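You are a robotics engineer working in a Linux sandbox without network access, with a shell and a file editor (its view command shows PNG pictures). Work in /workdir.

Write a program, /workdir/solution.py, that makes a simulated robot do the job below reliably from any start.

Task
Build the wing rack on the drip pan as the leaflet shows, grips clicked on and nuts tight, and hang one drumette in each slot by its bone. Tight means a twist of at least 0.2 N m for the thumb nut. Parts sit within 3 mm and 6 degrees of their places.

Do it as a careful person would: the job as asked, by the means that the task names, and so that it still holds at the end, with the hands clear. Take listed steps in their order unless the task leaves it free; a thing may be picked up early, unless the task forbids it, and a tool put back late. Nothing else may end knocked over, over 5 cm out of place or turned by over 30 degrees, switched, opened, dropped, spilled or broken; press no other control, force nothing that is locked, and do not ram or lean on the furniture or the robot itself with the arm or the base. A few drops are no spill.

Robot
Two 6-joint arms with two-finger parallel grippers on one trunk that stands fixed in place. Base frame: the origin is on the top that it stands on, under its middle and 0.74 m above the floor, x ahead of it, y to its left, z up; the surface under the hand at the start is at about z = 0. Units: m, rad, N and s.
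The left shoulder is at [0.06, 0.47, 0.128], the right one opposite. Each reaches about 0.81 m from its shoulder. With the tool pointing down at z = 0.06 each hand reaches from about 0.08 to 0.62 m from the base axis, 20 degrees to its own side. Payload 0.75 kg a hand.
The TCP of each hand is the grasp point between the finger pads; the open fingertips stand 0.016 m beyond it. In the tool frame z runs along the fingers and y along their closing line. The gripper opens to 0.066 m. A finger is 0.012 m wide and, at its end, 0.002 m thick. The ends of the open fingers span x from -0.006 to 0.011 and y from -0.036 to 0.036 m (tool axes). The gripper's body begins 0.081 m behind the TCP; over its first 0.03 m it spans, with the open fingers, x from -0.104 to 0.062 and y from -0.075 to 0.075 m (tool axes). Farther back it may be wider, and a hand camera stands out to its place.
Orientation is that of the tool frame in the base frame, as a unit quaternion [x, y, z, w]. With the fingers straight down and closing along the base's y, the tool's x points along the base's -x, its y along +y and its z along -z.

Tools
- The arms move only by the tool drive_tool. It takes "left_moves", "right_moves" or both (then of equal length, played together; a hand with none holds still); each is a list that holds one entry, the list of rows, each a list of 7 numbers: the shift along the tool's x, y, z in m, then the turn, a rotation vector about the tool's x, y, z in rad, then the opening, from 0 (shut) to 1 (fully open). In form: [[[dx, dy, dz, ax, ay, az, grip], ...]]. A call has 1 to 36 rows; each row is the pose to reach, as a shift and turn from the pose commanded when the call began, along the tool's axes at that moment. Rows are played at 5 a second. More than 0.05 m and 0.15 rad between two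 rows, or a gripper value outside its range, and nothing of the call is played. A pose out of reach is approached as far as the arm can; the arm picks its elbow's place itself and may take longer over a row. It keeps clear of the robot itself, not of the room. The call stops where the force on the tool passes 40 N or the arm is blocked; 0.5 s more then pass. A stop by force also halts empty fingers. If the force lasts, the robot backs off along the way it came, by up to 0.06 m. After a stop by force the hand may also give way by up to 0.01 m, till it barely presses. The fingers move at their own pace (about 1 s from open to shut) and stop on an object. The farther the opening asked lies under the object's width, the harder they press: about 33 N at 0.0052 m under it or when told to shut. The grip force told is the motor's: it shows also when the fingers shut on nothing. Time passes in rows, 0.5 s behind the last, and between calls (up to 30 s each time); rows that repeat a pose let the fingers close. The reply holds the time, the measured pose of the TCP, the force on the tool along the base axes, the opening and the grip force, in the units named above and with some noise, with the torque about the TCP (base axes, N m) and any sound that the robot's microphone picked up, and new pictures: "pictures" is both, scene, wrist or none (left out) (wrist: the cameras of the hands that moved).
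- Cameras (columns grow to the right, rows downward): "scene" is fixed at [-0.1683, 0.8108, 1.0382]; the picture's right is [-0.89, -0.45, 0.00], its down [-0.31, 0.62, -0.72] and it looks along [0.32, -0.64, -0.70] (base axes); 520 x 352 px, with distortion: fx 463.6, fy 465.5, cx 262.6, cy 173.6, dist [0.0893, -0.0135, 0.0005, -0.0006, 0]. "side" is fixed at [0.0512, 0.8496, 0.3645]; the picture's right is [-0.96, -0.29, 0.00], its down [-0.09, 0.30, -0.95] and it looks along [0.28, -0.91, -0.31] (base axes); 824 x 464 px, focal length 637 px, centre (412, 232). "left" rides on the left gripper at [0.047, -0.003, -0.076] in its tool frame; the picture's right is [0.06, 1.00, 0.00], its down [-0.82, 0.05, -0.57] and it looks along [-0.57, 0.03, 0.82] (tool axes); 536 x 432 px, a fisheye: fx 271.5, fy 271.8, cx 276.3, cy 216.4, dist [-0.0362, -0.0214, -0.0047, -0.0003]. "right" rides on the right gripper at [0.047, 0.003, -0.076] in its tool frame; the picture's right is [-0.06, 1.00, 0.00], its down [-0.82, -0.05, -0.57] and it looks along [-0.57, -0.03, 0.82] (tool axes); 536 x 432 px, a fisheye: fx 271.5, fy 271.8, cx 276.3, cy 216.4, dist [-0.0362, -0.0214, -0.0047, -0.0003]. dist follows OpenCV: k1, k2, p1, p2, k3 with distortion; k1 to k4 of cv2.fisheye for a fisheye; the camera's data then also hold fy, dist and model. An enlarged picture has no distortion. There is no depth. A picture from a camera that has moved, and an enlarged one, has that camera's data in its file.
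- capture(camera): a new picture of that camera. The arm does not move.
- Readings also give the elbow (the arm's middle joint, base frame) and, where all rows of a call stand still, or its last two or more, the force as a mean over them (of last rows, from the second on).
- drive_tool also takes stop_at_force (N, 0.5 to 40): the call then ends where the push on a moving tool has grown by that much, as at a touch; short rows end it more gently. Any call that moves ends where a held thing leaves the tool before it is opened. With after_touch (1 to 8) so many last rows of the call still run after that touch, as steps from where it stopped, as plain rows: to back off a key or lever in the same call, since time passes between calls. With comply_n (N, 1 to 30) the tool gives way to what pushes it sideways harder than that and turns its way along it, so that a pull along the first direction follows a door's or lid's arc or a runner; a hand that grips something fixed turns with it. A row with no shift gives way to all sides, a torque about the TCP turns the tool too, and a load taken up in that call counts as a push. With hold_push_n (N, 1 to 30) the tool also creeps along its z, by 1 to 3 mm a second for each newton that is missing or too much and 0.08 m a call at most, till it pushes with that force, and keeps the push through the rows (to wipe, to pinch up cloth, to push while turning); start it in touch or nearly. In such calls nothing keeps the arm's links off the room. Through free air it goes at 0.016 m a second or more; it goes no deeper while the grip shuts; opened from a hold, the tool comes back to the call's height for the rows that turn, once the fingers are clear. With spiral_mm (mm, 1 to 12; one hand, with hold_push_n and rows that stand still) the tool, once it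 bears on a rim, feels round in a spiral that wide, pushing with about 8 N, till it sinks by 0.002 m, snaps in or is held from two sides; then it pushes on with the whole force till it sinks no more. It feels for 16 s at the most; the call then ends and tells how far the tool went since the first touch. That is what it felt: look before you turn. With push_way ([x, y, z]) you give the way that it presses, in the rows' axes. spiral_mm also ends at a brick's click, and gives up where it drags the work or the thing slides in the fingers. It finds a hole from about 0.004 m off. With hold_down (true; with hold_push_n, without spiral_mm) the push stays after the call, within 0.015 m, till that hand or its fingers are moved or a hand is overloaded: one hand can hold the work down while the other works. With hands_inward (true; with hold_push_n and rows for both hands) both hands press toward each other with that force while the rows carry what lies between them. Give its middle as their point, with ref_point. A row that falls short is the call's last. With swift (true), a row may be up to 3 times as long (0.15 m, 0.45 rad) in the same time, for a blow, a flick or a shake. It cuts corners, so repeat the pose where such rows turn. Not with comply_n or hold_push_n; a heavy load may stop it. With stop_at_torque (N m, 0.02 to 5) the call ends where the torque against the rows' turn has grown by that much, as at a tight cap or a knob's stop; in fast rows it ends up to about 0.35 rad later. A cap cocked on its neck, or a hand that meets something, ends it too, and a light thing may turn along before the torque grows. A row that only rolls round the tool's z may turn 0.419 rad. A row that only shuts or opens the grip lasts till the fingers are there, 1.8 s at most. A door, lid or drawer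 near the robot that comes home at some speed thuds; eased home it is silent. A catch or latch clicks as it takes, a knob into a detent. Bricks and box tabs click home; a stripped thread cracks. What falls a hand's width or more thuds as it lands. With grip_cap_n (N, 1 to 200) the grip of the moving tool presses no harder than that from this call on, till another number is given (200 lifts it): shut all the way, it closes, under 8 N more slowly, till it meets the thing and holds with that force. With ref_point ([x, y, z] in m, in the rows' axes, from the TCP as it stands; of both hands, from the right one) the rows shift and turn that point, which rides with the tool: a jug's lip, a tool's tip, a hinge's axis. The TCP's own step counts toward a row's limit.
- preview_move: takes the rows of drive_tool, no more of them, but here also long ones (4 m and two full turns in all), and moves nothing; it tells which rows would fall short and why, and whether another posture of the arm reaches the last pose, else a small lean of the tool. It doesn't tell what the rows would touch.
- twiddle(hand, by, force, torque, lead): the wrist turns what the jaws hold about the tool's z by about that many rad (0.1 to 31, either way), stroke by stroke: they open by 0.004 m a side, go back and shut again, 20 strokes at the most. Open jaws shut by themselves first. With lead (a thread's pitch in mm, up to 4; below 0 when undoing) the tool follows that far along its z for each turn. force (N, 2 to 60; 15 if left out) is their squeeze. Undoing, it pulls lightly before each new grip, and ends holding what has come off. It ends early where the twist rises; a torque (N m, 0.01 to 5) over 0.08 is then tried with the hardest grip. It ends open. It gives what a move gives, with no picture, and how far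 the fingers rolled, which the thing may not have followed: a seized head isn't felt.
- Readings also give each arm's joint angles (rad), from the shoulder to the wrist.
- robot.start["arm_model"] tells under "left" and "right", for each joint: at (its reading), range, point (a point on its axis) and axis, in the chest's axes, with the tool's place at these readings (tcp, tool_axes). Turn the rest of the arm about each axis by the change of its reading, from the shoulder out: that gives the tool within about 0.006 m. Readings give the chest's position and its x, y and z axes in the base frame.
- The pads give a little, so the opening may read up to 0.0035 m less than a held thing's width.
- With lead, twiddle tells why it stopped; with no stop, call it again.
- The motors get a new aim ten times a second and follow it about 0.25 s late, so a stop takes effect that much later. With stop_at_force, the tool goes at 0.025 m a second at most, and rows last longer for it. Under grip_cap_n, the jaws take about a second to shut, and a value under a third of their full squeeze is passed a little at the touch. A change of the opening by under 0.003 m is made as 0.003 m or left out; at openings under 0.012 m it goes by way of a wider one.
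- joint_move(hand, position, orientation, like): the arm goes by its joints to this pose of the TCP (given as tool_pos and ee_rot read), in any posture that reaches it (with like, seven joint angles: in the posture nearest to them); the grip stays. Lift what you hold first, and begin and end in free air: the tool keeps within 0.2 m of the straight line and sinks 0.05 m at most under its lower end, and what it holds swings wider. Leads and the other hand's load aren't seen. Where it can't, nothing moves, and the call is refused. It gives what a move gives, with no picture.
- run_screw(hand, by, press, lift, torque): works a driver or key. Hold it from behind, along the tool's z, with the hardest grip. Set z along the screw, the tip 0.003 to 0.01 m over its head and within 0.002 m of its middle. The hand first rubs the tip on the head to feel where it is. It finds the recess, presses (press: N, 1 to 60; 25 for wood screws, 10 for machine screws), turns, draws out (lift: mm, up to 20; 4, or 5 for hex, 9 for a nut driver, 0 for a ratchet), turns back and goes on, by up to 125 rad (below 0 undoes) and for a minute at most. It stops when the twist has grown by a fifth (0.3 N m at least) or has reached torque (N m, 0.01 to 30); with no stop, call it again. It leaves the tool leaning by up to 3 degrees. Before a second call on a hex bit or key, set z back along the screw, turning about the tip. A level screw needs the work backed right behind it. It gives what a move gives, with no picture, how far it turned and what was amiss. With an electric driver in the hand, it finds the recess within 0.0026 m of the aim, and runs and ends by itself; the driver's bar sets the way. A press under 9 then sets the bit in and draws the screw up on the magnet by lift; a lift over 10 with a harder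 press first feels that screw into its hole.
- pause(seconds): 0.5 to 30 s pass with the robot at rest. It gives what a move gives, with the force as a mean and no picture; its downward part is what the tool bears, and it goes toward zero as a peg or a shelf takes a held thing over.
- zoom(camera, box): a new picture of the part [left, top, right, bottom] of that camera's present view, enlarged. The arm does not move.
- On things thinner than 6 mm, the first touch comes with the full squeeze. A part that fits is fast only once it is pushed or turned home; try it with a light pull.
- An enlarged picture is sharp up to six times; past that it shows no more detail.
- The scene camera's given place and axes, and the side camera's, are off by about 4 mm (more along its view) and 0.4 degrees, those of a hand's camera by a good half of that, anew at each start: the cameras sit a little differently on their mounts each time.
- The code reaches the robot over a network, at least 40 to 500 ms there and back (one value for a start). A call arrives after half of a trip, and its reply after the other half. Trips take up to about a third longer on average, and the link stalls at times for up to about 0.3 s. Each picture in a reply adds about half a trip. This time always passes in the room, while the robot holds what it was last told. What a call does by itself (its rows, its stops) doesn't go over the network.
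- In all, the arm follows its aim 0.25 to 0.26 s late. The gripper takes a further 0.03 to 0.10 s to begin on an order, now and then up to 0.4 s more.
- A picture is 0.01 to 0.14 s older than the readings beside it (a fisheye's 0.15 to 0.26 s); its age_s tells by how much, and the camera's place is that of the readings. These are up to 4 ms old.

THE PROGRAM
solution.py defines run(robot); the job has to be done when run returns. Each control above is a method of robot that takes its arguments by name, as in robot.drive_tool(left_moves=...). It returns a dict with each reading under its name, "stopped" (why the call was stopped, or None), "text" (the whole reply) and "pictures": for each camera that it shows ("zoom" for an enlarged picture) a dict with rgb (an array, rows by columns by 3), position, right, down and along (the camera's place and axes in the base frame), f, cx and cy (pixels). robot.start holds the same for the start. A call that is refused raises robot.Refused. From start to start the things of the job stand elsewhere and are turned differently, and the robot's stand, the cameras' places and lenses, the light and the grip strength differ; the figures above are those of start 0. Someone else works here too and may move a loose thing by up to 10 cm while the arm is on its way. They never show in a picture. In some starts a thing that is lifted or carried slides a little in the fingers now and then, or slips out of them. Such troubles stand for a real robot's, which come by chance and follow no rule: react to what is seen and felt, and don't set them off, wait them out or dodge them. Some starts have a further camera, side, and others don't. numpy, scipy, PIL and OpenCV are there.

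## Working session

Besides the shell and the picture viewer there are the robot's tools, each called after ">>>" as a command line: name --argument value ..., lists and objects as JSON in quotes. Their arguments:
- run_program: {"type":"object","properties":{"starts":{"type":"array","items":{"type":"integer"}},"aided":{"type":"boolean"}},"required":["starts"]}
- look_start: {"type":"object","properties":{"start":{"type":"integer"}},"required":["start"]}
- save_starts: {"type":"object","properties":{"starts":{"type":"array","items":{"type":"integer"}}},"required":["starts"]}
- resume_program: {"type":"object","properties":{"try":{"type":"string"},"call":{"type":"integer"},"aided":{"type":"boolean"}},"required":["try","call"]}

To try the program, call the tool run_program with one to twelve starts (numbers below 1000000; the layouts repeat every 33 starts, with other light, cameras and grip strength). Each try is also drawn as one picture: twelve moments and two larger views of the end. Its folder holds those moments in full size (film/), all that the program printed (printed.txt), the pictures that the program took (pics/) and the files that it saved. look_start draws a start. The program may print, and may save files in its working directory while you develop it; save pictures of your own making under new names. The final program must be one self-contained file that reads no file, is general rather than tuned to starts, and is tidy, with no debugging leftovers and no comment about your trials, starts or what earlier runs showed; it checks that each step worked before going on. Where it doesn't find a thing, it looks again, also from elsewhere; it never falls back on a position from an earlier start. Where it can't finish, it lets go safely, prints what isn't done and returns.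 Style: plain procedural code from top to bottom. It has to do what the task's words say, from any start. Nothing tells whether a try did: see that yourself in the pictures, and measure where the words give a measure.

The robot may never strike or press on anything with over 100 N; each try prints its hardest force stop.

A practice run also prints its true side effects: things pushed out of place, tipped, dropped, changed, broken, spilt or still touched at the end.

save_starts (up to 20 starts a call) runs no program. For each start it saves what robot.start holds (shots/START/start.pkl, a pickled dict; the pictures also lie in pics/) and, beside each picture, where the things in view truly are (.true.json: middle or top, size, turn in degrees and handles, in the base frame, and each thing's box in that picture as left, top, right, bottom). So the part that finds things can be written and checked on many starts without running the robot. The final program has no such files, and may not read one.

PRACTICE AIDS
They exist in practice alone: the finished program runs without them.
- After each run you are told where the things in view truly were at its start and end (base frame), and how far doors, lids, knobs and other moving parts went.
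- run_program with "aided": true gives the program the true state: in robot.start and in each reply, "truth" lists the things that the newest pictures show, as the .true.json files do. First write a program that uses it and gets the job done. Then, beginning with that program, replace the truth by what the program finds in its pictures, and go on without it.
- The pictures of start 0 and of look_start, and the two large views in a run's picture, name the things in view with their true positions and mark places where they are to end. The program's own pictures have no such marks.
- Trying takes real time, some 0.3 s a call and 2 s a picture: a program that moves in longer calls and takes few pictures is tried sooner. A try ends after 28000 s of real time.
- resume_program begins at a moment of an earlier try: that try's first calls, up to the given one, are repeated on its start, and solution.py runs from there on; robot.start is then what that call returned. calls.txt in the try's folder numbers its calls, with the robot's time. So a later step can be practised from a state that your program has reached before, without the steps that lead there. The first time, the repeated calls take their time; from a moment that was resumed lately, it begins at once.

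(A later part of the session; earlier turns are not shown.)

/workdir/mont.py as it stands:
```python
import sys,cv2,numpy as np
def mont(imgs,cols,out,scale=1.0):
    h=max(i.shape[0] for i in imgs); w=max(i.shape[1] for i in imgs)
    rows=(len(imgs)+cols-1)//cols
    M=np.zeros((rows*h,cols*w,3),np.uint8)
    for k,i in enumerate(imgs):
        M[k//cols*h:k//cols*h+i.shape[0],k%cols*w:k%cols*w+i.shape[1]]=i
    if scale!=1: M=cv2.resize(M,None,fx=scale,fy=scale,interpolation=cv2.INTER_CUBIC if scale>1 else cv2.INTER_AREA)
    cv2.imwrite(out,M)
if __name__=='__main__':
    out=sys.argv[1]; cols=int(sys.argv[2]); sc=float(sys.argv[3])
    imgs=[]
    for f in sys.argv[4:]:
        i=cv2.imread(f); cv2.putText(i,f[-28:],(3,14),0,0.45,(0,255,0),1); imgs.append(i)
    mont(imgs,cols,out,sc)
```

```bash
cd /workdir && cat lg.sh; for r in 241 244 248; do echo == $r; awk '/STEP nut/{p=1} /STEP left drumette 1/{p=0} p' runs/043_start$r/log.txt | grep -v "stroke" | cut -c1-200 | head -70; done
```

```text
#!/bin/bash
# lg.sh run from to [width]: compact log
awk -v a=$2 -v b=$3 '$1+0>=a && $1+0<=b && $1 ~ /^[0-9]+$/' runs/$1*/log.txt | grep -v -e " state " -e " either " -e " stroke " -e "None stops so far" | sed -e 's/  */ /g' -e 's/\[ /[/g' -e 's/ \]/]/g' -e "s/'//g" | cut -c1-${4:-170}
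== 241
 277  566.4 STEP nut 1
 282  579.8 best nut 0 of 28 first 0.46 43 top [(0, 0.46, 43), (2, 0.45, 32), (1, 0.45, 32)]
 282  579.8 fit 070_82 nut 0.46 d[-2.3 -1.2  2.4] r[ 0.2 -0.1 -0. ] 
 282  579.8 inspected nut True [443.6 -91.6   9.3] lean [ 0.2 -0.1  0. ] low 9.30
 286  592.3 best nut 0 of 28 first 0.44 39 top [(0, 0.44, 39), (2, 0.47, 35), (1, 0.44, 30)]
 286  592.3 fit 072_83 nut 0.44 d[-1.7 -0.5  2.1] r[-0.2 -0.5  0. ] 
 286  592.3 inspected nut True [ 352.8 -167.5    9.2] lean [-0.2 -0.5  0. ] low 9.13
 286  592.3 plan nut right cost 0.43 open 42.00 width 26.20 tool [  0.   0. -10.] [  0.   0. -10.] from [443.7 -91.5   9.3] to [-136.    0.  114.]
 288  601.2 best nut 0 of 2 first 0.47 21 top [(0, 0.47, 21), (1, 0.46, 17)]
 288  601.2 fit 073_84 nut 0.46 d[-0.1  0.1  0.4] r[-0.1 -0.3  1.1] 
 293  609.1 take nut miss [0.7 0.4 0.6] width 24.40 force 32.60 moved [-0.7 -0.2 -0.6]
 294  610.9 state holding
 297  617.9 fit 075_85 plate 0.66 d[-0.8  1.3  0.7] r[-0.1  0.2 -0.3] 
 297  617.9 best nut 0 of 2 first 0.64 46 top [(0, 0.64, 46), (1, 0.64, 41)]
 297  617.9 fit 075_86 nut 0.64 d[ 0.5 -0.   0.9] r[ 0.3 -0.2  0. ] post 0.54 d[-0.1 -0.9  0. ] r[0.1 0.1 0.1] plate 0.67 d[0.  0.1 0.7] r[-0.   0.2 -0. ] 
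 300  624.3 enter nut miss [-0.   0.1  0.8] off [0.3 0.3 8.7] depth 14.00 turn [ 0.3  0.2 -0.3]
 301  625.3    sink [-0.1 -0.4  6.2]
 302  626.5 home nut off [-0.2 -1.5  5.2] [0.6, 3.7, -0.6]
 348  721.0 fit 076_87 plate 0.58 d[ 0.1 -0.9  0.8] r[-0.  -0.   0.4] 
 349  721.0 best nut 0 of 2 first 0.60 62 top [(0, 0.6, 62), (1, 0.59, 53)]
 349  721.0 fit 077_88 nut 0.60 d[-0.6 -0.8  1.7] r[-0.7 -0.2  0. ] plate 0.57 d[ 0.2 -0.   0.1] r[-0.  0. -0.] 
 349  721.0 seated nut [-0.7 -0.8  1.5] lean [-0.7 -0.2  0. ]
 360  737.3 take nut miss [ 0.7 -0.1 -0.1] width 24.80 force 33.10 moved [-0.5  0.2 -0.1]
 372  769.2   * drive_tool stopped in row 18 (right hand): the torque grew by the amount asked; the commanded pose is now the measured one stopped in row 18 (right hand): the torque grew by the amount
 377  776.0 fit 078_89 plate 0.57 d[-1.4 -1.9  0.5] r[-0.1 -0.   0. ] 
 378  776.0 best nut 0 of 2 first 0.62 65 top [(0, 0.62, 65), (1, 0.62, 57)]
 378  776.0 fit 079_90 nut 0.62 d[1.2 0.1 0.1] r[ 0.3 -0.3 -0. ] plate 0.56 d[-0.1  0.6  0.4] r[-0. -0. -0.] 
 378  776.0 seated nut [ 1.3 -0.6 -0.3] lean [ 0.3 -0.3 -0. ]
 383  784.9 take nut miss [-0.7 -0.6 -1.2] width 25.20 force 33.10 moved [0.9 0.7 1.2]
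 394  802.6 twists [27. 28.  7. 20. 32. 32. 35. 26. 16. 29.] friction 0.02 23.20
 397  807.2 state nut_1
 397  807.2 STEP nut 2
 397  807.2 plan nut right cost 3.73 open 42.00 width 26.20 tool [ 0.1  1.7 -9.9] [-0.   1.7 -9.8] from [ 352.9 -167.4    9.2] to ('spot', array([161. ,  52.1, 113.6]))
 399  814.1 best nut 0 of 2 first 0.34 9 top [(0, 0.34, 9), (1, 0.35, 6)]
 399  814.1 fit 080_91 nut 0.34 d[0. 0. 0.] r[0. 0. 0.] REJECTED
 399  814.1 TROUBLE a nut is not where it was
 404  822.2 sighting nut 0.74 0.56 161 [ 354.8 -171.3   10.6] lean [ -7.7 -12.1   0. ]
 404  822.2 sighting nut 0.42 0.33 105 [337.1 -36.   -2. ] lean [-11.9   5.7   0. ]
 404  822.2 sighting nut 0.41 0.37 157 [370.2 -35.3  13.5] lean [ -7.  103.1   0. ]
 404  822.2 sighting nut 0.60 0.37 111 [281.5 -80.3 129. ] lean [ 127.5 -124.1    0. ]
 404  822.2 sighting nut 0.40 0.63 88 [276.  -62.1 110.2] lean [-4.6 -0.6  0. ]
 404  822.2 sighting nut 0.34 0.30 78 [231.4 -83.  124.8] lean [43.  27.1 -0. ]
 408  835.9 best nut 2 of 28 first 0.37 24 top [(0, 0.37, 24), (2, 0.39, 19), (1, 0.37, 16)]
 408  835.9 fit 084_92 nut 0.37 d[0. 0. 0.] r[0. 0. 0.] REJECTED
 408  835.9 inspected nut False [ 352.8 -170.1    8.9] lean [0. 0. 0.] low 8.88
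 412  847.6 best nut 14 of 28 first 0.09 -32 top [(14, 0.22, -13), (26, 0.17, -22), (11, 0.11, -31)]
 412  847.6 fit 086_93 nut 0.20 d[0. 0. 0.] r[0. 0. 0.] REJECTED
 412  847.6 inspected nut False [275.9 -61.4 109.6] lean [0. 0. 0.] low 109.60
 416  859.1 best nut 14 of 28 first 0.07 -37 top [(14, 0.2, -16), (26, 0.15, -26), (9, 0.09, -35)]
 416  859.1 fit 088_94 nut 0.18 d[0. 0. 0.] r[0. 0. 0.] REJECTED
 416  859.1 inspected nut False [281.2 -80.6 111.5] lean [ 0.  0. -0.] low 111.50
 420  870.7 sighting nut 0.53 0.55 214 [ 354.9 -167.3    8.2] lean [ 5.6 -6.1  0. ]
 420  870.7 sighting nut 0.47 0.50 173 [395.3  26.3   5.8] lean [-0.8 60.4  0. ]
 420  870.7 sighting nut 0.44 0.43 231 [384.8 -17.4  15.6] lean [17.2 38.4 -0. ]
 420  870.7 sighting nut 0.53 0.39 167 [321.5 -32.7 133. ] lean [11.8 89.6 -0. ]
 420  870.7 sighting nut 0.39 0.37 138 [316.6 -33.8 112.3] lean [-12.3  -9.6   0. ]
 420  870.7 sighting nut 0.37 0.26 204 [271.5 -80.4 130.2] lean [ 4.5 57.7 -0. ]
 424  891.5 best nut 7 of 28 first 0.10 -27 top [(7, 0.18, -17), (16, 0.19, -17), (1, 0.19, -18)]
 424  891.5 fit 092_95 nut 0.17 d[0. 0. 0.] r[0. 0. 0.] REJECTED
 424  891.5 inspected nut False [403.4  26.4   2. ] lean [0. 0. 0.] low 2.00
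 428  903.5 best nut 24 of 28 first 0.10 -30 top [(24, 0.16, -24), (20, 0.16, -26), (26, 0.14, -26)]
 428  903.5 fit 094_96 nut 0.15 d[0. 0. 0.] r[0. 0. 0.] REJECTED
 428  903.5 inspected nut False [390.5 -19.9  10.9] lean [0. 0. 0.] low 10.92
 438  927.9 sighting nut 0.50 0.40 174 [110.8  26.2  10.7] lean [-82.    7.9   0. ]
 438  927.9 sighting nut 0.46 0.34 173 [119.6  83.4  17. ] lean [  5.2 -67.8   0. ]
 438  927.9 sighting nut 0.44 0.37 204 [295.5 -45.4   5.4] lean [-51.    3.9   0. ]
 438  927.9 sighting nut 0.50 0.24 189 [ 308.8 -101.3  112.1] lean [  3.6 -66.9   0. ]
 438  927.9 sighting nut 0.46 0.25 259 [ 197.9 -100.4  121.6] lean [-43.7  69.1   0. ]
 438  927.9 sighting nut 0.43 0.21 210 [174.8 179.2 124.9] lean [-38.8  63.5   0. ]
 443  950.6 best nut 5 of 28 first 0.14 -13 top [(5, 0.22, -7), (4, 0.18, -11), (1, 0.22, -11)]
== 244
 253  447.5 STEP nut 1
 258  458.8 best nut 0 of 28 first 0.47 44 top [(0, 0.47, 44), (2, 0.48, 37), (3, 0.38, 23)]
 258  458.8 fit 070_82 nut 0.47 d[ 0.6  0.8 -1.7] r[ 0.2  0.2 -0. ] 
 258  458.8 inspected nut True [ 449.5 -237.1    0.3] lean [ 0.2  0.2 -0. ] low 0.24
 262  470.1 best nut 0 of 28 first 0.48 46 top [(0, 0.48, 46), (1, 0.48, 37), (2, 0.48, 37)]
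 262  470.1 fit 072_83 nut 0.48 d[-3.5  2.1  5.2] r[ 0.2  0.4 -0. ] 
 262  470.1 inspected nut True [419.  -81.4   8.1] lean [ 0.2  0.4 -0. ] low 8.06
 262  470.1 plan nut right cost 1.10 open 42.00 width 26.20 tool [ -0.   0. -10.] [ -0.  -0. -10.] from [ 449.6 -237.1    0.3] to [-136.    0.  114.]
 264  478.8 best nut 0 of 2 first 0.00 -24 top [(0, 0.0, -24), (1, 0.0, -28)]
 264  478.8 fit 073_84 nut 0.00 d[0. 0. 0.] r[0. 0. 0.] REJECTED
 264  478.8 TROUBLE a nut is not where it was
 269  484.9 sighting nut 0.87 0.60 179 [ 450.3 -295.6    6.7] lean [-44.9 -44.9   0. ]
 273  492.8 best nut 0 of 28 first 0.49 47 top [(0, 0.49, 47), (2, 0.5, 42), (3, 0.37, 22)]
 273  492.8 fit 077_85 nut 0.49 d[-0.8  2.1 -1.9] r[0.2 0.1 0. ] 
 273  492.8 inspected nut True [ 443.7 -287.7    0.1] lean [ 0.2  0.1 -0. ] low 0.09
 273  492.8 plan nut right cost 1.10 open 42.00 width 26.20 tool [ -0.   0. -10.] [ -0.  -0. -10.] from [ 443.7 -287.7    0.1] to [-136.    0.  114.]
 275  499.3 best nut 0 of 2 first 0.49 23 top [(0, 0.49, 23), (1, 0.49, 20)]
 275  499.3 fit 078_86 nut 0.49 d[0.1 0.2 0.2] r[-0.1 -0.2 -0.3] 
 279  504.6 take nut miss [0.1 0.5 1.1] width 24.60 force 33.20 moved [-1.3 -1.  -1.3]
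 280  506.2 state holding
 283  512.6 fit 080_87 plate 0.50 d[1.6 1.  0.9] r[-0.2  0.1 -0.1] 
 283  512.6 best nut 0 of 2 first 0.60 43 top [(0, 0.6, 43), (1, 0.61, 38)]
 283  512.6 fit 080_88 nut 0.60 d[-1.3 -0.2  0.6] r[-0.2 -0.8 -0. ] post 0.56 d[-0.6 -0.5 -0.2] r[ 0.2 -0.2 -0. ] plate 0.49 d[0.1 0.1 0.9] r[-0.2  0.1 -0. ] 
 293  524.5    first [-0.3  1.1 11.2]
 294  525.7 enter nut miss [ 0.5  1.3 -0.1] off [0.3 0.3 9.8] depth 14.00 turn [ 0.4 -0.3 -0.1]
 295  526.5    sink [ 0.6 -0.2  5.7]
 296  527.4 home nut off [ 0.6 -0.2  5.6] [1.2, 5.0, -0.8]
 341  611.5 fit 081_89 plate 0.50 d[-1.1 -0.2  1.2] r[-0.1  0.1 -0. ] 
 342  611.5 best nut 0 of 2 first 0.58 58 top [(0, 0.58, 58), (1, 0.58, 51)]
 342  611.5 fit 082_90 nut 0.58 d[ 0.4 -0.8  1.1] r[ 0.3 -0.7  0. ] plate 0.49 d[-0.2  0.2  0.4] r[-0. -0. -0.] 
 342  611.5 seated nut [ 0.7 -0.9  0.7] lean [ 0.3 -0.7  0. ]
 345  616.1 take nut miss [-0.4 -0.4  0. ] width 25.20 force 33.10 moved [ 0.5  0.1 -0.5]
 356  644.0   * drive_tool stopped in row 18 (right hand): the torque grew by the amount asked; the commanded pose is now the measured one stopped in row 18 (right hand): the torque grew by the amount
 361  649.7 fit 083_91 plate 0.51 d[-0.  -0.6  0.4] r[-0.2  0.1 -0.1] 
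 362  649.7 best nut 0 of 2 first 0.58 58 top [(0, 0.58, 58), (1, 0.58, 50)]
 362  649.7 fit 084_92 nut 0.57 d[-0.1 -0.9  0.5] r[-0.3 -0.4  0. ] plate 0.50 d[-0.1  0.3  0.3] r[-0.1  0.  -0. ] 
 362  649.7 seated nut [ 0.1 -1.2  0.1] lean [-0.3 -0.4  0. ]
 369  658.7 take nut miss [-0.6  0.5 -0.1] width 25.10 force 33.00 moved [ 0.2 -0.9  0.2]
 380  674.1 twists [29. 42. 33. 14. 16. 30. 33.  1.  9. 17.] friction 0.00 23.00
 383  678.0 state nut_1
 383  678.0 STEP nut 2
 383  678.0 plan nut right cost 4.14 open 42.00 width 26.20 tool [-0.1  1.8 -9.8] [ 0.9  1.5 -9.8] from [419.1 -81.3   8.1] to ('spot', array([157. ,  59.8, 114.6]))
 385  685.8 best nut 0 of 2 first 0.44 19 top [(0, 0.44, 19), (1, 0.45, 16)]
 385  685.8 fit 085_93 nut 0.44 d[-0.2  0.1 -0.1] r[ 0.  -0.1 -0.2] 
 389  691.2 take nut miss [ 0.4 -0.   0.8] width 24.60 force 33.20 moved [-0.   0.2 -1. ]
 390  692.8 state holding
 390  692.8 put away nut 3.57 [157.6  60.9 135.6] tool [ 0.9  1.5 -9.8]
 392  699.2 best nut 0 of 2 first 0.58 24 top [(0, 0.58, 24), (1, 0.58, 21)]
 392  699.2 fit 086_94 nut 0.58 d[ 0.5 -0.1  1. ] r[ 0.1 -0.5 -0. ] 
 392  699.2 put away nut 3.22 [157.   61.6 136.6] tool [-0.   1.7 -9.9]
 398  707.1    low 114.57 [0.6, 4.7, 3.6]
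 401  710.8 plan nut left cost 1.08 open 42.00 width 26.20 tool [  0.   0. -10.] [ -0.  -0. -10.] from [157.3  59.8 114.6] to [136.   0. 114.]
 404  718.3 best nut 0 of 2 first 0.48 22 top [(0, 0.48, 22), (1, 0.48, 18)]
 404  718.3 fit 087_95 nut 0.48 d[ 0.2 -1.5  1.8] r[-0.7  0.   2. ] 
 408  723.7 take nut miss [ 0.7  0.  -0.8] width 24.40 force 33.10 moved [-0.8 -0.1  0.5]
 409  725.2 state holding
 412  730.1 fit 089_96 plate 0.56 d[-0.4 -4.2  0.3] r[-0.1 -0.2  1.1] 
 412  730.1 best nut 0 of 2 first 0.62 42 top [(0, 0.62, 42), (1, 0.62, 38)]
 412  730.1 fit 089_97 nut 0.62 d[-0.1  0.  -0.1] r[-0.1 -0.4  0. ] post 0.51 d[-0.2  0.2 -0.3] r[-0.3  0.   0.1] plate 0.57 d[-0.  -0.3  0.3] r[-0.1 -0.2  0.1] 
 414  734.1 enter nut miss [-0.4 -0.2  0.1] off [-0.2 -0.1  8.6] depth 14.00 turn [-0.2  0.2 -0.2]
 415  734.8    sink [-0.6  0.2  7.1]
 416  735.8 home nut off [-0.7 -0.   5.8] [3.3, -4.7, 1.5]
 464  822.0 fit 090_98 plate 0.72 d[-0.5  0.8  0. ] r[ 0.  -0.2  0.8] 
 465  822.0 best nut 0 of 2 first 0.55 53 top [(0, 0.55, 53), (1, 0.55, 46)]
 465  822.0 fit 091_99 nut 0.55 d[ 0.1 -0.4  1.5] r[-0.1  0.  -0. ] plate 0.66 d[ 0.   0.  -0.2] r[ 0.  -0.2 -0. ] 
 465  822.0 seated nut [ 0.1 -0.4  1.3] lean [-0.1  0.  -0. ]
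 470  829.2 take nut miss [-0.1  0.  -1.2] width 25.20 force 32.80 moved [-1.2  0.8  1.8]
 482  862.0   * drive_tool stopped in row 25 (left hand): the torque grew by the amount asked; the commanded pose is now the measured one stopped in row 25 (left hand): the torque grew by the amount a
 487  869.0 fit 092_100 plate 0.72 d[-1.1  1.  -0.1] r[ 0.  -0.2  0.4] 
 488  869.0 best nut 0 of 2 first 0.58 56 top [(0, 0.58, 56), (1, 0.58, 50)]
== 248
 254  464.6 STEP nut 1
 259  476.3 best nut 0 of 28 first 0.47 43 top [(0, 0.47, 43), (2, 0.47, 36), (1, 0.47, 35)]
 259  476.3 fit 070_82 nut 0.47 d[-0.4  0.2  1.4] r[-0.  -0.4 -0. ] 
 259  476.3 inspected nut True [ 457.7 -196.7    7.8] lean [-0.  -0.4  0. ] low 7.78
 263  488.6 best nut 18 of 28 first 0.21 -8 top [(18, 0.48, 39), (10, 0.43, 29), (0, 0.21, -8)]
 263  488.6 fit 072_83 nut 0.49 d[-0.  0.  0.] r[ 0.   1.4 -0.9] 
 263  488.6 inspected nut True [ 515.7 -289.6    7.7] lean [56.1 -0.   0. ] low -0.13
 263  488.6 plan nut right cost 0.94 open 42.00 width 26.20 tool [  0.1  -0.  -10. ] [ -0.  -0. -10.] from [ 457.6 -196.7    7.8] to [-136.    0.  114.]
 265  497.5 best nut 0 of 2 first 0.46 20 top [(0, 0.46, 20), (1, 0.45, 16)]
 265  497.5 fit 073_84 nut 0.46 d[-0.4  0.1  0.4] r[-0.  -0.1  1.3] 
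 269  502.7 take nut miss [0.1 0.8 0.5] width 25.20 force 33.10 moved [-1.2 -1.2 -2.1]
 270  504.2 state holding
 273  510.9 fit 075_85 plate 0.47 d[-0.   0.6  0.5] r[-0.1 -0.   0.2] 
 273  510.9 best nut 0 of 2 first 0.57 40 top [(0, 0.57, 40), (1, 0.57, 35)]
 273  510.9 fit 075_86 nut 0.57 d[-1.1 -0.7 -0.7] r[-0.4 -0.5 -0. ] post 0.58 d[-0.2 -0.3 -0.5] r[ 0.1 -0.   0. ] plate 0.47 d[-0.   0.1  0.6] r[-0.1 -0.  -0. ] 
 276  516.0 enter nut miss [ 0.   0.4 -0.3] off [-0.5  0.2  9.3] depth 14.00 turn [ 0.1  0.1 -0. ]
 277  516.8    sink [-0.7  0.6  7.8]
 278  517.8 home nut off [-0.8  0.2  6.1] [0.3, -1.0, 4.8]
 328  606.6 fit 076_87 plate 0.48 d[-0.9  0.3  0.8] r[-0.1  0.  -0.1] 
 329  606.6 best nut 0 of 2 first 0.52 48 top [(0, 0.52, 48), (1, 0.52, 41)]
 329  606.6 fit 077_88 nut 0.52 d[ 0.1 -0.8  1.5] r[-0.2 -0.4 -0. ] plate 0.48 d[-0.2  0.   0.3] r[-0.1  0.1 -0.1] 
 329  606.6 seated nut [ 0.2 -1.   1. ] lean [-0.2 -0.4 -0. ]
 333  612.9 take nut miss [ 0.  -0.2  0.3] width 24.80 force 32.60 moved [ 0.2  0.3 -1.4]
 346  644.2   * drive_tool stopped in row 19 (right hand): the torque grew by the amount asked; the commanded pose is now the measured one stopped in row 19 (right hand): the torque grew by the amount
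 351  650.0 fit 078_89 plate 0.50 d[-0.9 -0.6  0.7] r[-0.2 -0.   0. ] 
 352  650.0 best nut 0 of 3 first 0.48 40 top [(0, 0.48, 40), (1, 0.48, 33), (2, 0.47, 32)]
 352  650.0 fit 079_90 nut 0.48 d[ 1.2 -0.7  0.7] r[-0.8 -0.2  0. ] plate 0.49 d[-0.1 -0.   0.2] r[-0.  0. -0.] 
 352  650.0 seated nut [ 1.3 -0.8  0.5] lean [-0.8 -0.2  0. ]
 357  657.1 take nut miss [-0.2 -0.2 -0.7] width 24.80 force 33.20 moved [ 0.9 -0.  -0.9]
 362  663.8 twists [29. 30. 36. 48.] friction 0.02 24.50
 365  667.7 state nut_1
 365  667.7 STEP nut 2
 365  667.7 plan nut right cost 5.94 open 42.00 width 26.20 tool [ 0.   5.9 -8.1] [-1.7  3.  -9.4] from [ 515.8 -289.6    7.6] to ('spot', array([ 110., -235.,    0.]))
 367  675.3 best nut 0 of 2 first 0.41 17 top [(0, 0.41, 17), (1, 0.42, 14)]
 367  675.3 fit 080_91 nut 0.40 d[ 1.2  0.3 -0.2] r[-0.1 -0.1 -0.5] 
 371  681.1 take nut miss [-0.1 -0.1 -0.3] width 24.50 force 32.70 moved [-0.9  0.3 -0.8]
 372  682.7 state holding
 372  682.7 put away nut 3.74 [ 110.5 -235.8   22. ] tool [-1.7  2.9 -9.4]
 375  692.8 best nut 0 of 2 first 0.61 26 top [(0, 0.61, 26), (1, 0.61, 23)]
 375  692.8 fit 081_92 nut 0.61 d[ 0.5 -0.8  0.4] r[ 0.4 -0.5 -0.2] 
 375  692.8 put away nut 3.72 [ 109.7 -235.7   22.6] tool [-1.7  2.8 -9.4]
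 380  699.3    low -0.91 [0.3, 0.3, 4.5]
 383  703.0 plan nut right cost 1.64 open 42.00 width 26.20 tool [ -0.   0. -10.] [  0.  -0. -10.] from [ 110.2 -234.2   -0.9] to [136.   0. 114.]
 385  705.4 best nut 0 of 2 first 0.40 15 top [(0, 0.4, 15), (1, 0.4, 10)]
 385  705.4 fit 082_93 nut 0.41 d[-0.5 -3.4  1.9] r[ 0.1 -0.   2.4] 
 385  705.4 TROUBLE a nut is not where it was
 390  711.2 sighting nut 0.40 0.29 188 [ 144.3 -124.     5.5] lean [-44.6   0.3   0. ]
 390  711.2 sighting nut 0.40 0.54 186 [ 102.3 -244.1   24. ] lean [-11.5  47.5   0. ]
 390  711.2 sighting nut 0.40 0.32 220 [ 199.5 -144.3   19.6] lean [-95.6  14.9   0. ]
 390  711.2 sighting nut 0.39 0.53 172 [ 189.2 -138.6  107.3] lean [-2.9  7.1  0. ]
 390  711.2 sighting nut 0.38 0.22 133 [ 150.6 -164.8  118.6] lean [-44.3  25.4   0. ]
 394  726.6 best nut 2 of 28 first 0.05 -39 top [(2, 0.49, 39), (3, 0.36, 17), (4, 0.17, -26)]
 394  726.6 fit 086_94 nut 0.53 d[-0.   0.  -0.1] r[ 0.1 -0.1  1.6] 
 394  726.6 inspected nut True [ 110.3 -236.8    0.5] lean [ 0.5 -0.1  0. ] low 0.41
 394  726.6 plan nut right cost 1.33 open 42.00 width 26.20 tool [  0.    0.1 -10. ] [  0.  -0. -10.] from [ 110.3 -236.8    0.5] to [136.   0. 114.]
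 396  733.2 best nut 0 of 2 first 0.39 14 top [(0, 0.39, 14), (1, 0.42, 13)]
 396  733.2 fit 087_95 nut 0.39 d[-0.6 -0.3  0.2] r[ 0.1  0.3 -0.3] 
 396  733.2 TROUBLE a nut is not where it was
 401  738.9 sighting nut 0.48 0.57 160 [ 112.4 -240.6    3.8] lean [-8.7 -9.5  0. ]
 401  738.9 sighting nut 0.43 0.45 138 [ 197.5 -153.5   22.7] lean [-60.9  -5.2   0. ]
 401  738.9 sighting nut 0.38 0.34 136 [ 143.1 -125.7    6.2] lean [-50.3  -2.1   0. ]
 401  738.9 sighting nut 0.42 0.53 158 [ 190.  -137.8  106.3] lean [-2.6  6.9  0. ]
 401  738.9 sighting nut 0.39 0.25 186 [ 164.7 -163.1  127.2] lean [  7.7 -83.2   0. ]
 405  754.0 best nut 0 of 28 first 0.47 45 top [(0, 0.47, 45), (1, 0.49, 40), (2, 0.49, 40)]
 405  754.0 fit 091_96 nut 0.48 d[-0.7  2.1 -1.8] r[0.2 0.  0. ] 
 405  754.0 inspected nut True [ 110.2 -237.1    0.5] lean [ 0.2  0.  -0. ] low 0.43
 405  754.0 plan nut right cost 1.33 open 42.00 width 26.20 tool [ -0.   0. -10.] [ -0.  -0. -10.] from [ 110.2 -237.1    0.5] to [136.   0. 114.]
 407  759.6 best nut 0 of 2 first 0.51 25 top [(0, 0.51, 25), (1, 0.5, 21)]
 407  759.6 fit 092_97 nut 0.51 d[-0.2  0.4  0.1] r[0.2 0.  1.5] 
 414  767.9 take nut miss [ 0.2  0.4 -1. ] width 24.50 force 32.80 moved [0.1 0.8 2.1]
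```

```bash
cd /workdir && ./lg.sh 043_start248 407 560 190 | grep -v "best nut" | head -120
```

```text
 407 759.6 fit 092_97 nut 0.51 d[-0.2 0.4 0.1] r[0.2 0. 1.5] 
 414 767.9 take nut miss [0.2 0.4 -1.] width 24.50 force 32.80 moved [0.1 0.8 2.1]
 416 771.5 * drive_tool stopped in row 7 (right hand): the held thing left the tool; the commanded pose is now the measured one stopped in row 7 (right hand): the held thing left the tool; t
 416 771.5 TROUBLE the right hand was stopped: stopped in row 7 (right hand): the held thing left the tool; the commanded pose is now the measured one
 424 780.6 sighting nut 0.42 0.57 136 [200.7 -128. 21.8] lean [106.7 3.5 -0.]
 424 780.6 sighting nut 0.39 0.31 185 [133.5 -111.8 12.2] lean [16.6 51. -0.]
 424 780.6 sighting nut 0.49 0.28 224 [131.6 -132.1 132.9] lean [168.6 -24.7 0.]
 424 780.6 sighting nut 0.44 0.40 136 [199.2 -166.8 133.] lean [19.7 -59.8 0.]
 424 780.6 sighting nut 0.41 0.30 162 [165.7 -125.7 120.7] lean [68. -2.3 0.]
 428 795.4 fit 096_98 nut 0.15 d[0. 0. 0.] r[0. 0. 0.] REJECTED
 428 795.4 inspected nut False [201. -136.8 4.3] lean [0. 0. 0.] low 4.33
 432 806.4 fit 098_99 nut 0.14 d[0. 0. 0.] r[0. 0. 0.] REJECTED
 432 806.4 inspected nut False [191.4 -169.4 123.8] lean [0. 0. -0.] low 123.84
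 436 816.1 fit 100_100 nut 0.15 d[0. 0. 0.] r[0. 0. 0.] REJECTED
 436 816.1 inspected nut False [131.4 -133.6 113.9] lean [0. 0. -0.] low 113.90
 440 829.4 sighting nut 0.78 0.60 198 [52.6 -324.8 16.7] lean [143.3 83.4 -0.]
 440 829.4 sighting nut 0.52 0.43 193 [102.1 -63.9 14.8] lean [20.5 42. -0.]
 440 829.4 sighting nut 0.42 0.50 221 [202.5 -125. 17.1] lean [111.2 8.2 -0.]
 440 829.4 sighting nut 0.49 0.28 224 [131.6 -132.3 133.2] lean [168.8 -23.1 0.]
 440 829.4 sighting nut 0.42 0.29 232 [183.1 -161.5 123.8] lean [28.5 24.3 -0.]
 440 829.4 sighting nut 0.42 0.32 226 [232.9 -161.2 126.3] lean [4. -108.9 0.]
 445 855.5 fit 104_101 nut 0.40 d[0.4 -0.4 -7.5] r[-0.2 0.1 -0.] 
 445 855.5 inspected nut False [54.1 -327.2 -5.5] lean [-0.2 0.1 0.] low -5.50
 449 868.4 fit 106_102 nut 0.18 d[0. 0. 0.] r[0. 0. 0.] REJECTED
 449 868.4 inspected nut False [203.2 -133.6 2.] lean [0. 0. 0.] low 2.00
 453 880.4 fit 108_103 nut 0.29 d[0. 0. 0.] r[0. 0. 0.] REJECTED
 453 880.4 inspected nut False [108.1 -66.8 9.] lean [0. 0. 0.] low 9.00
 463 901.4 sighting nut 0.47 0.41 108 [222.4 43.6 21.2] lean [149.4 -3.3 0.]
 463 901.4 sighting nut 0.46 0.37 142 [104.4 -72.4 4.1] lean [-46. 17.4 0.]
 463 901.4 sighting nut 0.46 0.33 200 [407.7 -99.5 18.5] lean [7.3 -91.7 0.]
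 463 901.4 sighting nut 0.45 0.25 224 [171.6 90.5 112.7] lean [0.7 -2.1 0.]
 463 901.4 sighting nut 0.44 0.22 211 [284.5 -204.1 113.1] lean [-52.1 -4. 0.]
 467 919.1 fit 114_104 nut 0.10 d[0. 0. 0.] r[0. 0. 0.] REJECTED
 467 919.1 inspected nut False [398.5 -100.2 4.8] lean [0. 0. 0.] low 4.80
 471 930.5 fit 116_105 nut 0.23 d[0. 0. 0.] r[0. 0. 0.] REJECTED
 471 930.5 inspected nut False [106.9 -65.8 2.] lean [0. 0. 0.] low 2.00
 476 946.2 fit 118_106 nut 0.26 d[0. 0. 0.] r[0. 0. 0.] REJECTED
 476 946.2 inspected nut False [222.3 38.9 2.] lean [0. 0. 0.] low 2.00
 509 999.4 sighting nut 0.46 0.39 292 [400.8 -58.9 12.5] lean [2.3 -155.6 0.]
 509 999.4 sighting nut 0.44 0.46 129 [109.4 -75.5 11.9] lean [-96.2 -10.3 0.]
 509 999.4 sighting nut 0.52 0.28 226 [133.4 -107.7 117.1] lean [38.4 -3.5 0.]
 509 999.4 sighting nut 0.39 0.34 243 [299.6 41.3 120.1] lean [48.9 -34.1 0.]
 509 999.4 sighting nut 0.34 0.25 264 [357.7 -125.2 120.5] lean [20.7 47.2 -0.]
 513 1021.1 fit 136_107 nut 0.23 d[0. 0. 0.] r[0. 0. 0.] REJECTED
 513 1021.1 inspected nut False [396.9 -58.9 2.] lean [0. 0. 0.] low 2.00
 517 1032.6 fit 138_108 nut 0.22 d[0. 0. 0.] r[0. 0. 0.] REJECTED
 517 1032.6 inspected nut False [108.5 -66.3 2.] lean [0. 0. -0.] low 2.00
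 522 1045.8 fit 140_109 nut 0.09 d[0. 0. 0.] r[0. 0. 0.] REJECTED
 522 1045.8 inspected nut False [295. 34.8 111.6] lean [0. 0. -0.] low 111.62
 522 1045.8 TROUBLE a nut is not to be seen
 528 1060.3 sighting nut 0.40 0.54 132 [201.7 -126. 18.5] lean [107.5 7.7 -0.]
 528 1060.3 sighting nut 0.39 0.31 184 [133.9 -110.8 11.2] lean [18.8 50. -0.]
 528 1060.3 sighting nut 0.49 0.27 212 [121. -145.1 128.9] lean [-53.7 89.1 0.]
 528 1060.3 sighting nut 0.43 0.27 208 [163.1 -136.1 126.] lean [-61.3 26.7 0.]
 528 1060.3 sighting nut 0.40 0.28 189 [167.5 -169.4 125.7] lean [98.2 10. -0.]
 532 1074.4 fit 144_110 nut 0.18 d[0. 0. 0.] r[0. 0. 0.] REJECTED
 532 1074.4 inspected nut False [202.4 -134.8 2.] lean [0. 0. 0.] low 2.00
 536 1088.2 fit 146_111 nut 0.12 d[0. 0. 0.] r[0. 0. 0.] REJECTED
 536 1088.2 inspected nut False [140.8 -113.5 3.9] lean [0. 0. 0.] low 3.92
 540 1100.1 fit 148_112 nut 0.17 d[0. 0. 0.] r[0. 0. 0.] REJECTED
 540 1100.1 inspected nut False [128.7 -140.4 112.1] lean [0. 0. -0.] low 112.11
 544 1114.0 sighting nut 0.78 0.61 194 [51.7 -324.7 17.] lean [114.1 116.6 -0.]
 544 1114.0 sighting nut 0.52 0.36 307 [109.3 -79. 24.] lean [-93. 7.4 0.]
 544 1114.0 sighting nut 0.43 0.47 201 [205.1 -124. 15.4] lean [110.9 11. -0.]
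 544 1114.0 sighting nut 0.49 0.29 160 [122.2 -136.3 118.6] lean [33.5 20.5 -0.]
 544 1114.0 sighting nut 0.42 0.31 231 [227.9 -164.9 116.6] lean [8.4 57.2 -0.]
 544 1114.0 sighting nut 0.41 0.30 215 [184. -161.6 123.5] lean [29.2 23.3 -0.]
 549 1141.4 fit 152_113 nut 0.40 d[0.3 -0.7 -7.3] r[-0.3 0.1 -0.] 
 549 1141.4 inspected nut False [54. -327.3 -5.3] lean [-0.3 0.1 0.] low -5.34
 553 1154.1 fit 154_114 nut 0.30 d[0. 0. 0.] r[0. 0. 0.] REJECTED
 553 1154.1 inspected nut False [110. -69.8 9.9] lean [0. 0. -0.] low 9.94
 557 1165.2 fit 156_115 nut 0.17 d[0. 0. 0.] r[0. 0. 0.] REJECTED
 557 1165.2 inspected nut False [206. -132.6 2.] lean [0. 0. 0.] low 2.00
```

```bash
cd /workdir && cat dv.py fv.py; cat src/90_dev.py; ls runs/043_start248 runs/043_start248/film | head -80
```

```text
import pickle,glob,copy,time,sys,os,json
for f in sorted(glob.glob('/workdir/src/*.py')): exec(compile(open(f).read(),f,'exec'))
np.set_printoptions(precision=2,suppress=True,linewidth=200)
from mont import mont
DEV['offline']=True; DEV['log']=sys.stdout; make_view=_make_view
class Fake: pass
def rundir(run): return glob.glob(f'/workdir/runs/{run}*')[0] if not os.path.isdir(f'/workdir/runs/{run}') else f'/workdir/runs/{run}'
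def state(run,name): take_state(pickle.load(open(f'{rundir(run)}/state_{name}.pkl','rb')))
def view_of(run,n):
    v=pickle.load(open(f'{rundir(run)}/view_{n:03d}.pkl','rb')); v['image']=cv2.GaussianBlur(cv2.imdecode(v['image'],1).astype(np.float32),(0,0),0.7); return v
def fit_case(run,name):
    name=os.path.basename(glob.glob(f'{rundir(run)}/args_fit{name}*')[0])[8:-4]
    state(run,'fit'+name); a,b,need=pickle.load(open(f'{rundir(run)}/args_fit{name}.pkl','rb')); return [view_of(run,n) for n in a],[THINGS[k] for k in b],need
def replies(run):
    f=open(f'{rundir(run)}/replies.pkl','rb'); out=[]
    while True:
        try: out.append(pickle.load(f))
        except EOFError: return out
def bgr(view): return np.ascontiguousarray(view['image'][...,::-1]).clip(0,255).astype(np.uint8)
def draw(view,things,sc=1,text=''):
    I=cv2.resize(bgr(view),None,fx=sc,fy=sc,interpolation=cv2.INTER_CUBIC); B=blockers(view)
    for t in things:
        if t['value'] is None: continue
        for u in expected_edges(view,t,B)[1]: cv2.circle(I,tuple(int(x) for x in ((u+.5)*sc-.5)*16),14,(0,255,0),-1,cv2.LINE_AA,4)
    cv2.putText(I,str(text),(3,16),0,0.5,(255,255,0),1); return I
import sys,glob,cv2
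from mont import mont
# fv.py run cols scale name...   (montage of the fit overlays)
run=glob.glob(f'/workdir/runs/{sys.argv[1]}*')[0]
fs=[f for n in sys.argv[4:] for f in sorted(glob.glob(f'{run}/fit_{n}*.jpg'))]
def sq(I):
    s=536/max(I.shape[:2]); return cv2.resize(I,None,fx=s,fy=s) if s!=1 else I
mont([sq(cv2.imread(f)) for f in fs],int(sys.argv[2]),'/workdir/v/a.png',float(sys.argv[3])); print([f.split('/')[-1] for f in fs])
# ---------------------------------------------------------------- development only
import pickle, traceback, os, time as _time, copy as _copy
np.set_printoptions(precision=1, suppress=True, linewidth=200)
DEV = dict(n=0, calls=0, log=None, t0=0)
JOB = dict(done=None)


def note(*a):
    if DEV["log"] is None:
        DEV["log"] = open("log.txt", "w")
    print("%4d %6.1f" % (DEV["calls"], LINK["reading"]["time"]), *["%.2f" % x if isinstance(x, (float, np.floating)) else x for x in a], file=DEV["log"], flush=True)


def keep_state(name):
    shapes = {id(s): k for k, s in SHAPES.items()}
    saved = [(t, t["shape"]) for t in THINGS]
    for t, s in saved:
        t["shape"] = shapes.get(id(s), s)
    pickle.dump((ARM, BELIEF, THINGS, DEV["calls"], {k: v for k, v in LINK["reading"].items() if k not in ("pictures", "arm_model")}, FIXTURES, globals().get("JOB")), open("state_%s.pkl" % name, "wb"))
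    for t, s in saved:
        t["shape"] = s
    note("state", name)


def take_state(data):
    a, b, c, DEV["calls"], reading, f, job = data
    ARM.clear(); ARM.update(a); BELIEF.clear(); BELIEF.update(b); THINGS[:] = c; FIXTURES[:] = f
    LINK["reading"] = reading
    if job is not None:
        JOB.clear(); JOB.update(job)
    for t in THINGS:
        if isinstance(t["shape"], str) or "corners" not in t["shape"]:
            t["shape"] = SHAPES[t["name"]]
        for k, v in dict(plan=None, home=t["value"], inspected=t["name"] not in ("grip", "cup", "nut"), lost=False, tried=[], width=0.0, clicked=False, pushed=False).items():
            t.setdefault(k, v)
    for k, (pose, shape) in enumerate(FIXTURES):
        if "corners" not in shape:
            shape["corners"] = shape["bulk"]


def resume(robot):
    import glob
    LINK["robot"] = robot
    found = []
    for log in sorted(glob.glob("/workdir/runs/*/log.txt"))[::-1]:
        for l in open(log):
            w = l.split()
            if len(w) == 4 and w[2] == "state" and w[3] not in ("holding", "end") and -0.11 < robot.start["time"] - float(w[1]) < 2.5:
                data = pickle.load(open(log[:-7] + "state_%s.pkl" % w[3], "rb"))
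                if "left_tool_pos" not in robot.start or max(np.abs(np.array(data[4][h + "_tool_pos"]) - robot.start[h + "_tool_pos"]).max() for h in HANDS) < 0.002:
                    found.append((log, w[3], data))
    print("resuming", [f[:2] for f in found][:3])
    take_state(found[0][2])
    labels = [s[0] for s in steps()]
    done = JOB.get("done")
    return steps()[labels.index(done) + 1 if isinstance(done, str) else 1:]


_call, _match, _make_view, _run, _settle = call, match, make_view, run, settle


def note_plan(name, plan):
    note("plan", name, plan["hand"], "cost", plan["cost"], "open", plan["grasp"]["opening"] * 1000, "width", plan["grasp"]["width"] * 1000, "tool", plan["first"][1][:, 2] * 10, plan["last"][1][:, 2] * 10, "from", plan["thing"]["value"][0] * 1000, "to", plan["place"][0] * 1000 if plan["place"] else ("spot", plan["goal"][0] * 1000))


def settle(*a, **k):
    DEV["miss"] = _settle(*a, **k)
    return DEV["miss"]


def call(control, **arguments):
    reply = _call(control, **arguments)
    DEV["calls"] += 1
    if "left_tool_pos" in reply:
        extra = [l for l in reply["text"].split("\n") if l and not l.startswith(("left_", "right_", "chest", "time")) and "joints allow" not in l and "stops so far" not in l]
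        if extra or reply["stopped"]:
            note("  *", control, reply["stopped"], " | ".join(extra)[:400])
    with open("replies.pkl", "ab") as f:
        pickle.dump((DEV["calls"], control, arguments, {k: v for k, v in reply.items() if k != "pictures"}, {h: _copy.deepcopy({k: ARM[h].get(k) for k in ("joints", "command", "way", "bias")}) for h in HANDS}), f)
    return reply


def make_view(hand, picture):
    view = _make_view(hand, picture)
    DEV["n"] += 1
    view["n"] = DEV["n"]
    pickle.dump(dict(view, image=cv2.imencode(".png", picture["rgb"])[1]), open("view_%03d.pkl" % DEV["n"], "wb"))
    return view


def overlay(view, things, text=""):
    image = np.ascontiguousarray(view["image"][..., ::-1]).clip(0, 255).astype(np.uint8)
    solids = blockers(view)
    for t in things:
        if t["value"] is not None:
            for u in expected_edges(view, t, solids)[1]:
                cv2.circle(image, tuple(int(x) for x in u * 16), 12, (0, 255, 0), -1, cv2.LINE_AA, 4)
    cv2.putText(image, str(text), (3, 16), 0, 0.5, (255, 255, 0), 1)
    return image


def match(views, things, need=np.inf):
    if DEV.get("offline") or np.isinf(need).all():
        return _match(views, things, need)
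    DEV["f"] = DEV.get("f", 0) + 1
    name = "%03d_%d" % (views[-1]["n"] if views else 0, DEV["f"])
    saved = DEV["log"]; DEV["log"] = open(os.devnull, "w"); keep_state("fit" + name); DEV["log"] = saved
    pickle.dump(([v["n"] for v in views], [[t is x for x in THINGS].index(True) for t in things], need), open("args_fit%s.pkl" % name, "wb"))
    before = [t["value"] for t in things]
    results = _match(views, things, need)
    shares = np.array([r["share"] for r in results])
    note("fit", name, " ".join("%s %.2f d%s r%s" % (t["name"], s, (t["value"][0] - b[0]) * 1000, turn_vector(t["value"][1] @ b[1].T) / DEG) for t, s, b in zip(things, shares, before)), "" if (shares >= need).all() else "REJECTED")
    for v in views:
        cv2.imwrite("fit_%s_%03d.jpg" % (name, v["n"]), overlay(v, things, name + " " + " ".join("%s %.2f" % (t["name"], s) for t, s in zip(things, shares))))
    return results


def run(robot):
    t0 = _time.time()
    try:
        work_through(resume(robot)) if robot.start["time"] > 1 else _run(robot)
    except Exception:
        print(traceback.format_exc()[-900:])
        note(traceback.format_exc())
    note("end", "real", _time.time() - t0, "cpu", _time.process_time(), "rss", __import__("resource").getrusage(0).ru_maxrss // 1000)
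    keep_state("end")
runs/043_start248:
args_fit001_1.pkl
args_fit002_2.pkl
args_fit002_36.pkl
args_fit003_3.pkl
args_fit003_31.pkl
args_fit004_4.pkl
args_fit005_5.pkl
args_fit006_46.pkl
args_fit006_48.pkl
args_fit006_6.pkl
args_fit007_7.pkl
args_fit008_45.pkl
args_fit008_47.pkl
args_fit008_8.pkl
args_fit009_41.pkl
args_fit009_9.pkl
args_fit010_10.pkl
args_fit010_40.pkl
args_fit010_43.pkl
args_fit011_11.pkl
args_fit012_12.pkl
args_fit013_13.pkl
args_fit013_30.pkl
args_fit013_39.pkl
args_fit014_14.pkl
args_fit015_15.pkl
args_fit015_44.pkl
args_fit016_16.pkl
args_fit016_29.pkl
args_fit016_33.pkl
args_fit016_42.pkl
args_fit016_49.pkl
args_fit017_17.pkl
args_fit018_18.pkl
args_fit019_19.pkl
args_fit020_20.pkl
args_fit021_21.pkl
args_fit022_22.pkl
args_fit023_23.pkl
args_fit024_24.pkl
args_fit024_32.pkl
args_fit024_38.pkl
args_fit025_25.pkl
args_fit025_37.pkl
args_fit026_26.pkl
args_fit027_27.pkl
args_fit027_34.pkl
args_fit027_35.pkl
args_fit028_28.pkl
args_fit030_50.pkl
args_fit032_51.pkl
args_fit033_52.pkl
args_fit035_53.pkl
args_fit035_54.pkl
args_fit036_55.pkl
args_fit037_56.pkl
args_fit038_57.pkl
args_fit040_58.pkl
args_fit040_59.pkl
args_fit042_60.pkl
args_fit043_61.pkl
args_fit045_62.pkl
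args_fit045_63.pkl
args_fit046_64.pkl
args_fit047_65.pkl
args_fit048_66.pkl
args_fit049_67.pkl
args_fit050_68.pkl
args_fit052_69.pkl
args_fit052_70.pkl
args_fit053_71.pkl
args_fit054_72.pkl
args_fit055_73.pkl
args_fit057_74.pkl
args_fit057_75.pkl
args_fit058_76.pkl
args_fit059_77.pkl
args_fit060_78.pkl
args_fit067_79.pkl
```

```bash
cd /workdir && python fv.py 043_start248 4 0.7 082_93 087_95 092_97 104_101 086_94 091_96 && cp v/a.png v/b.png && python fv.py 043_start241 4 0.7 072_83 080_91 084_92
```

```text
['fit_082_93_082.jpg', 'fit_087_95_087.jpg', 'fit_092_97_092.jpg', 'fit_104_101_103.jpg', 'fit_104_101_104.jpg', 'fit_086_94_085.jpg', 'fit_086_94_086.jpg', 'fit_091_96_090.jpg', 'fit_091_96_091.jpg']
['fit_072_83_071.jpg', 'fit_072_83_072.jpg', 'fit_080_91_080.jpg', 'fit_084_92_083.jpg', 'fit_084_92_084.jpg']
```

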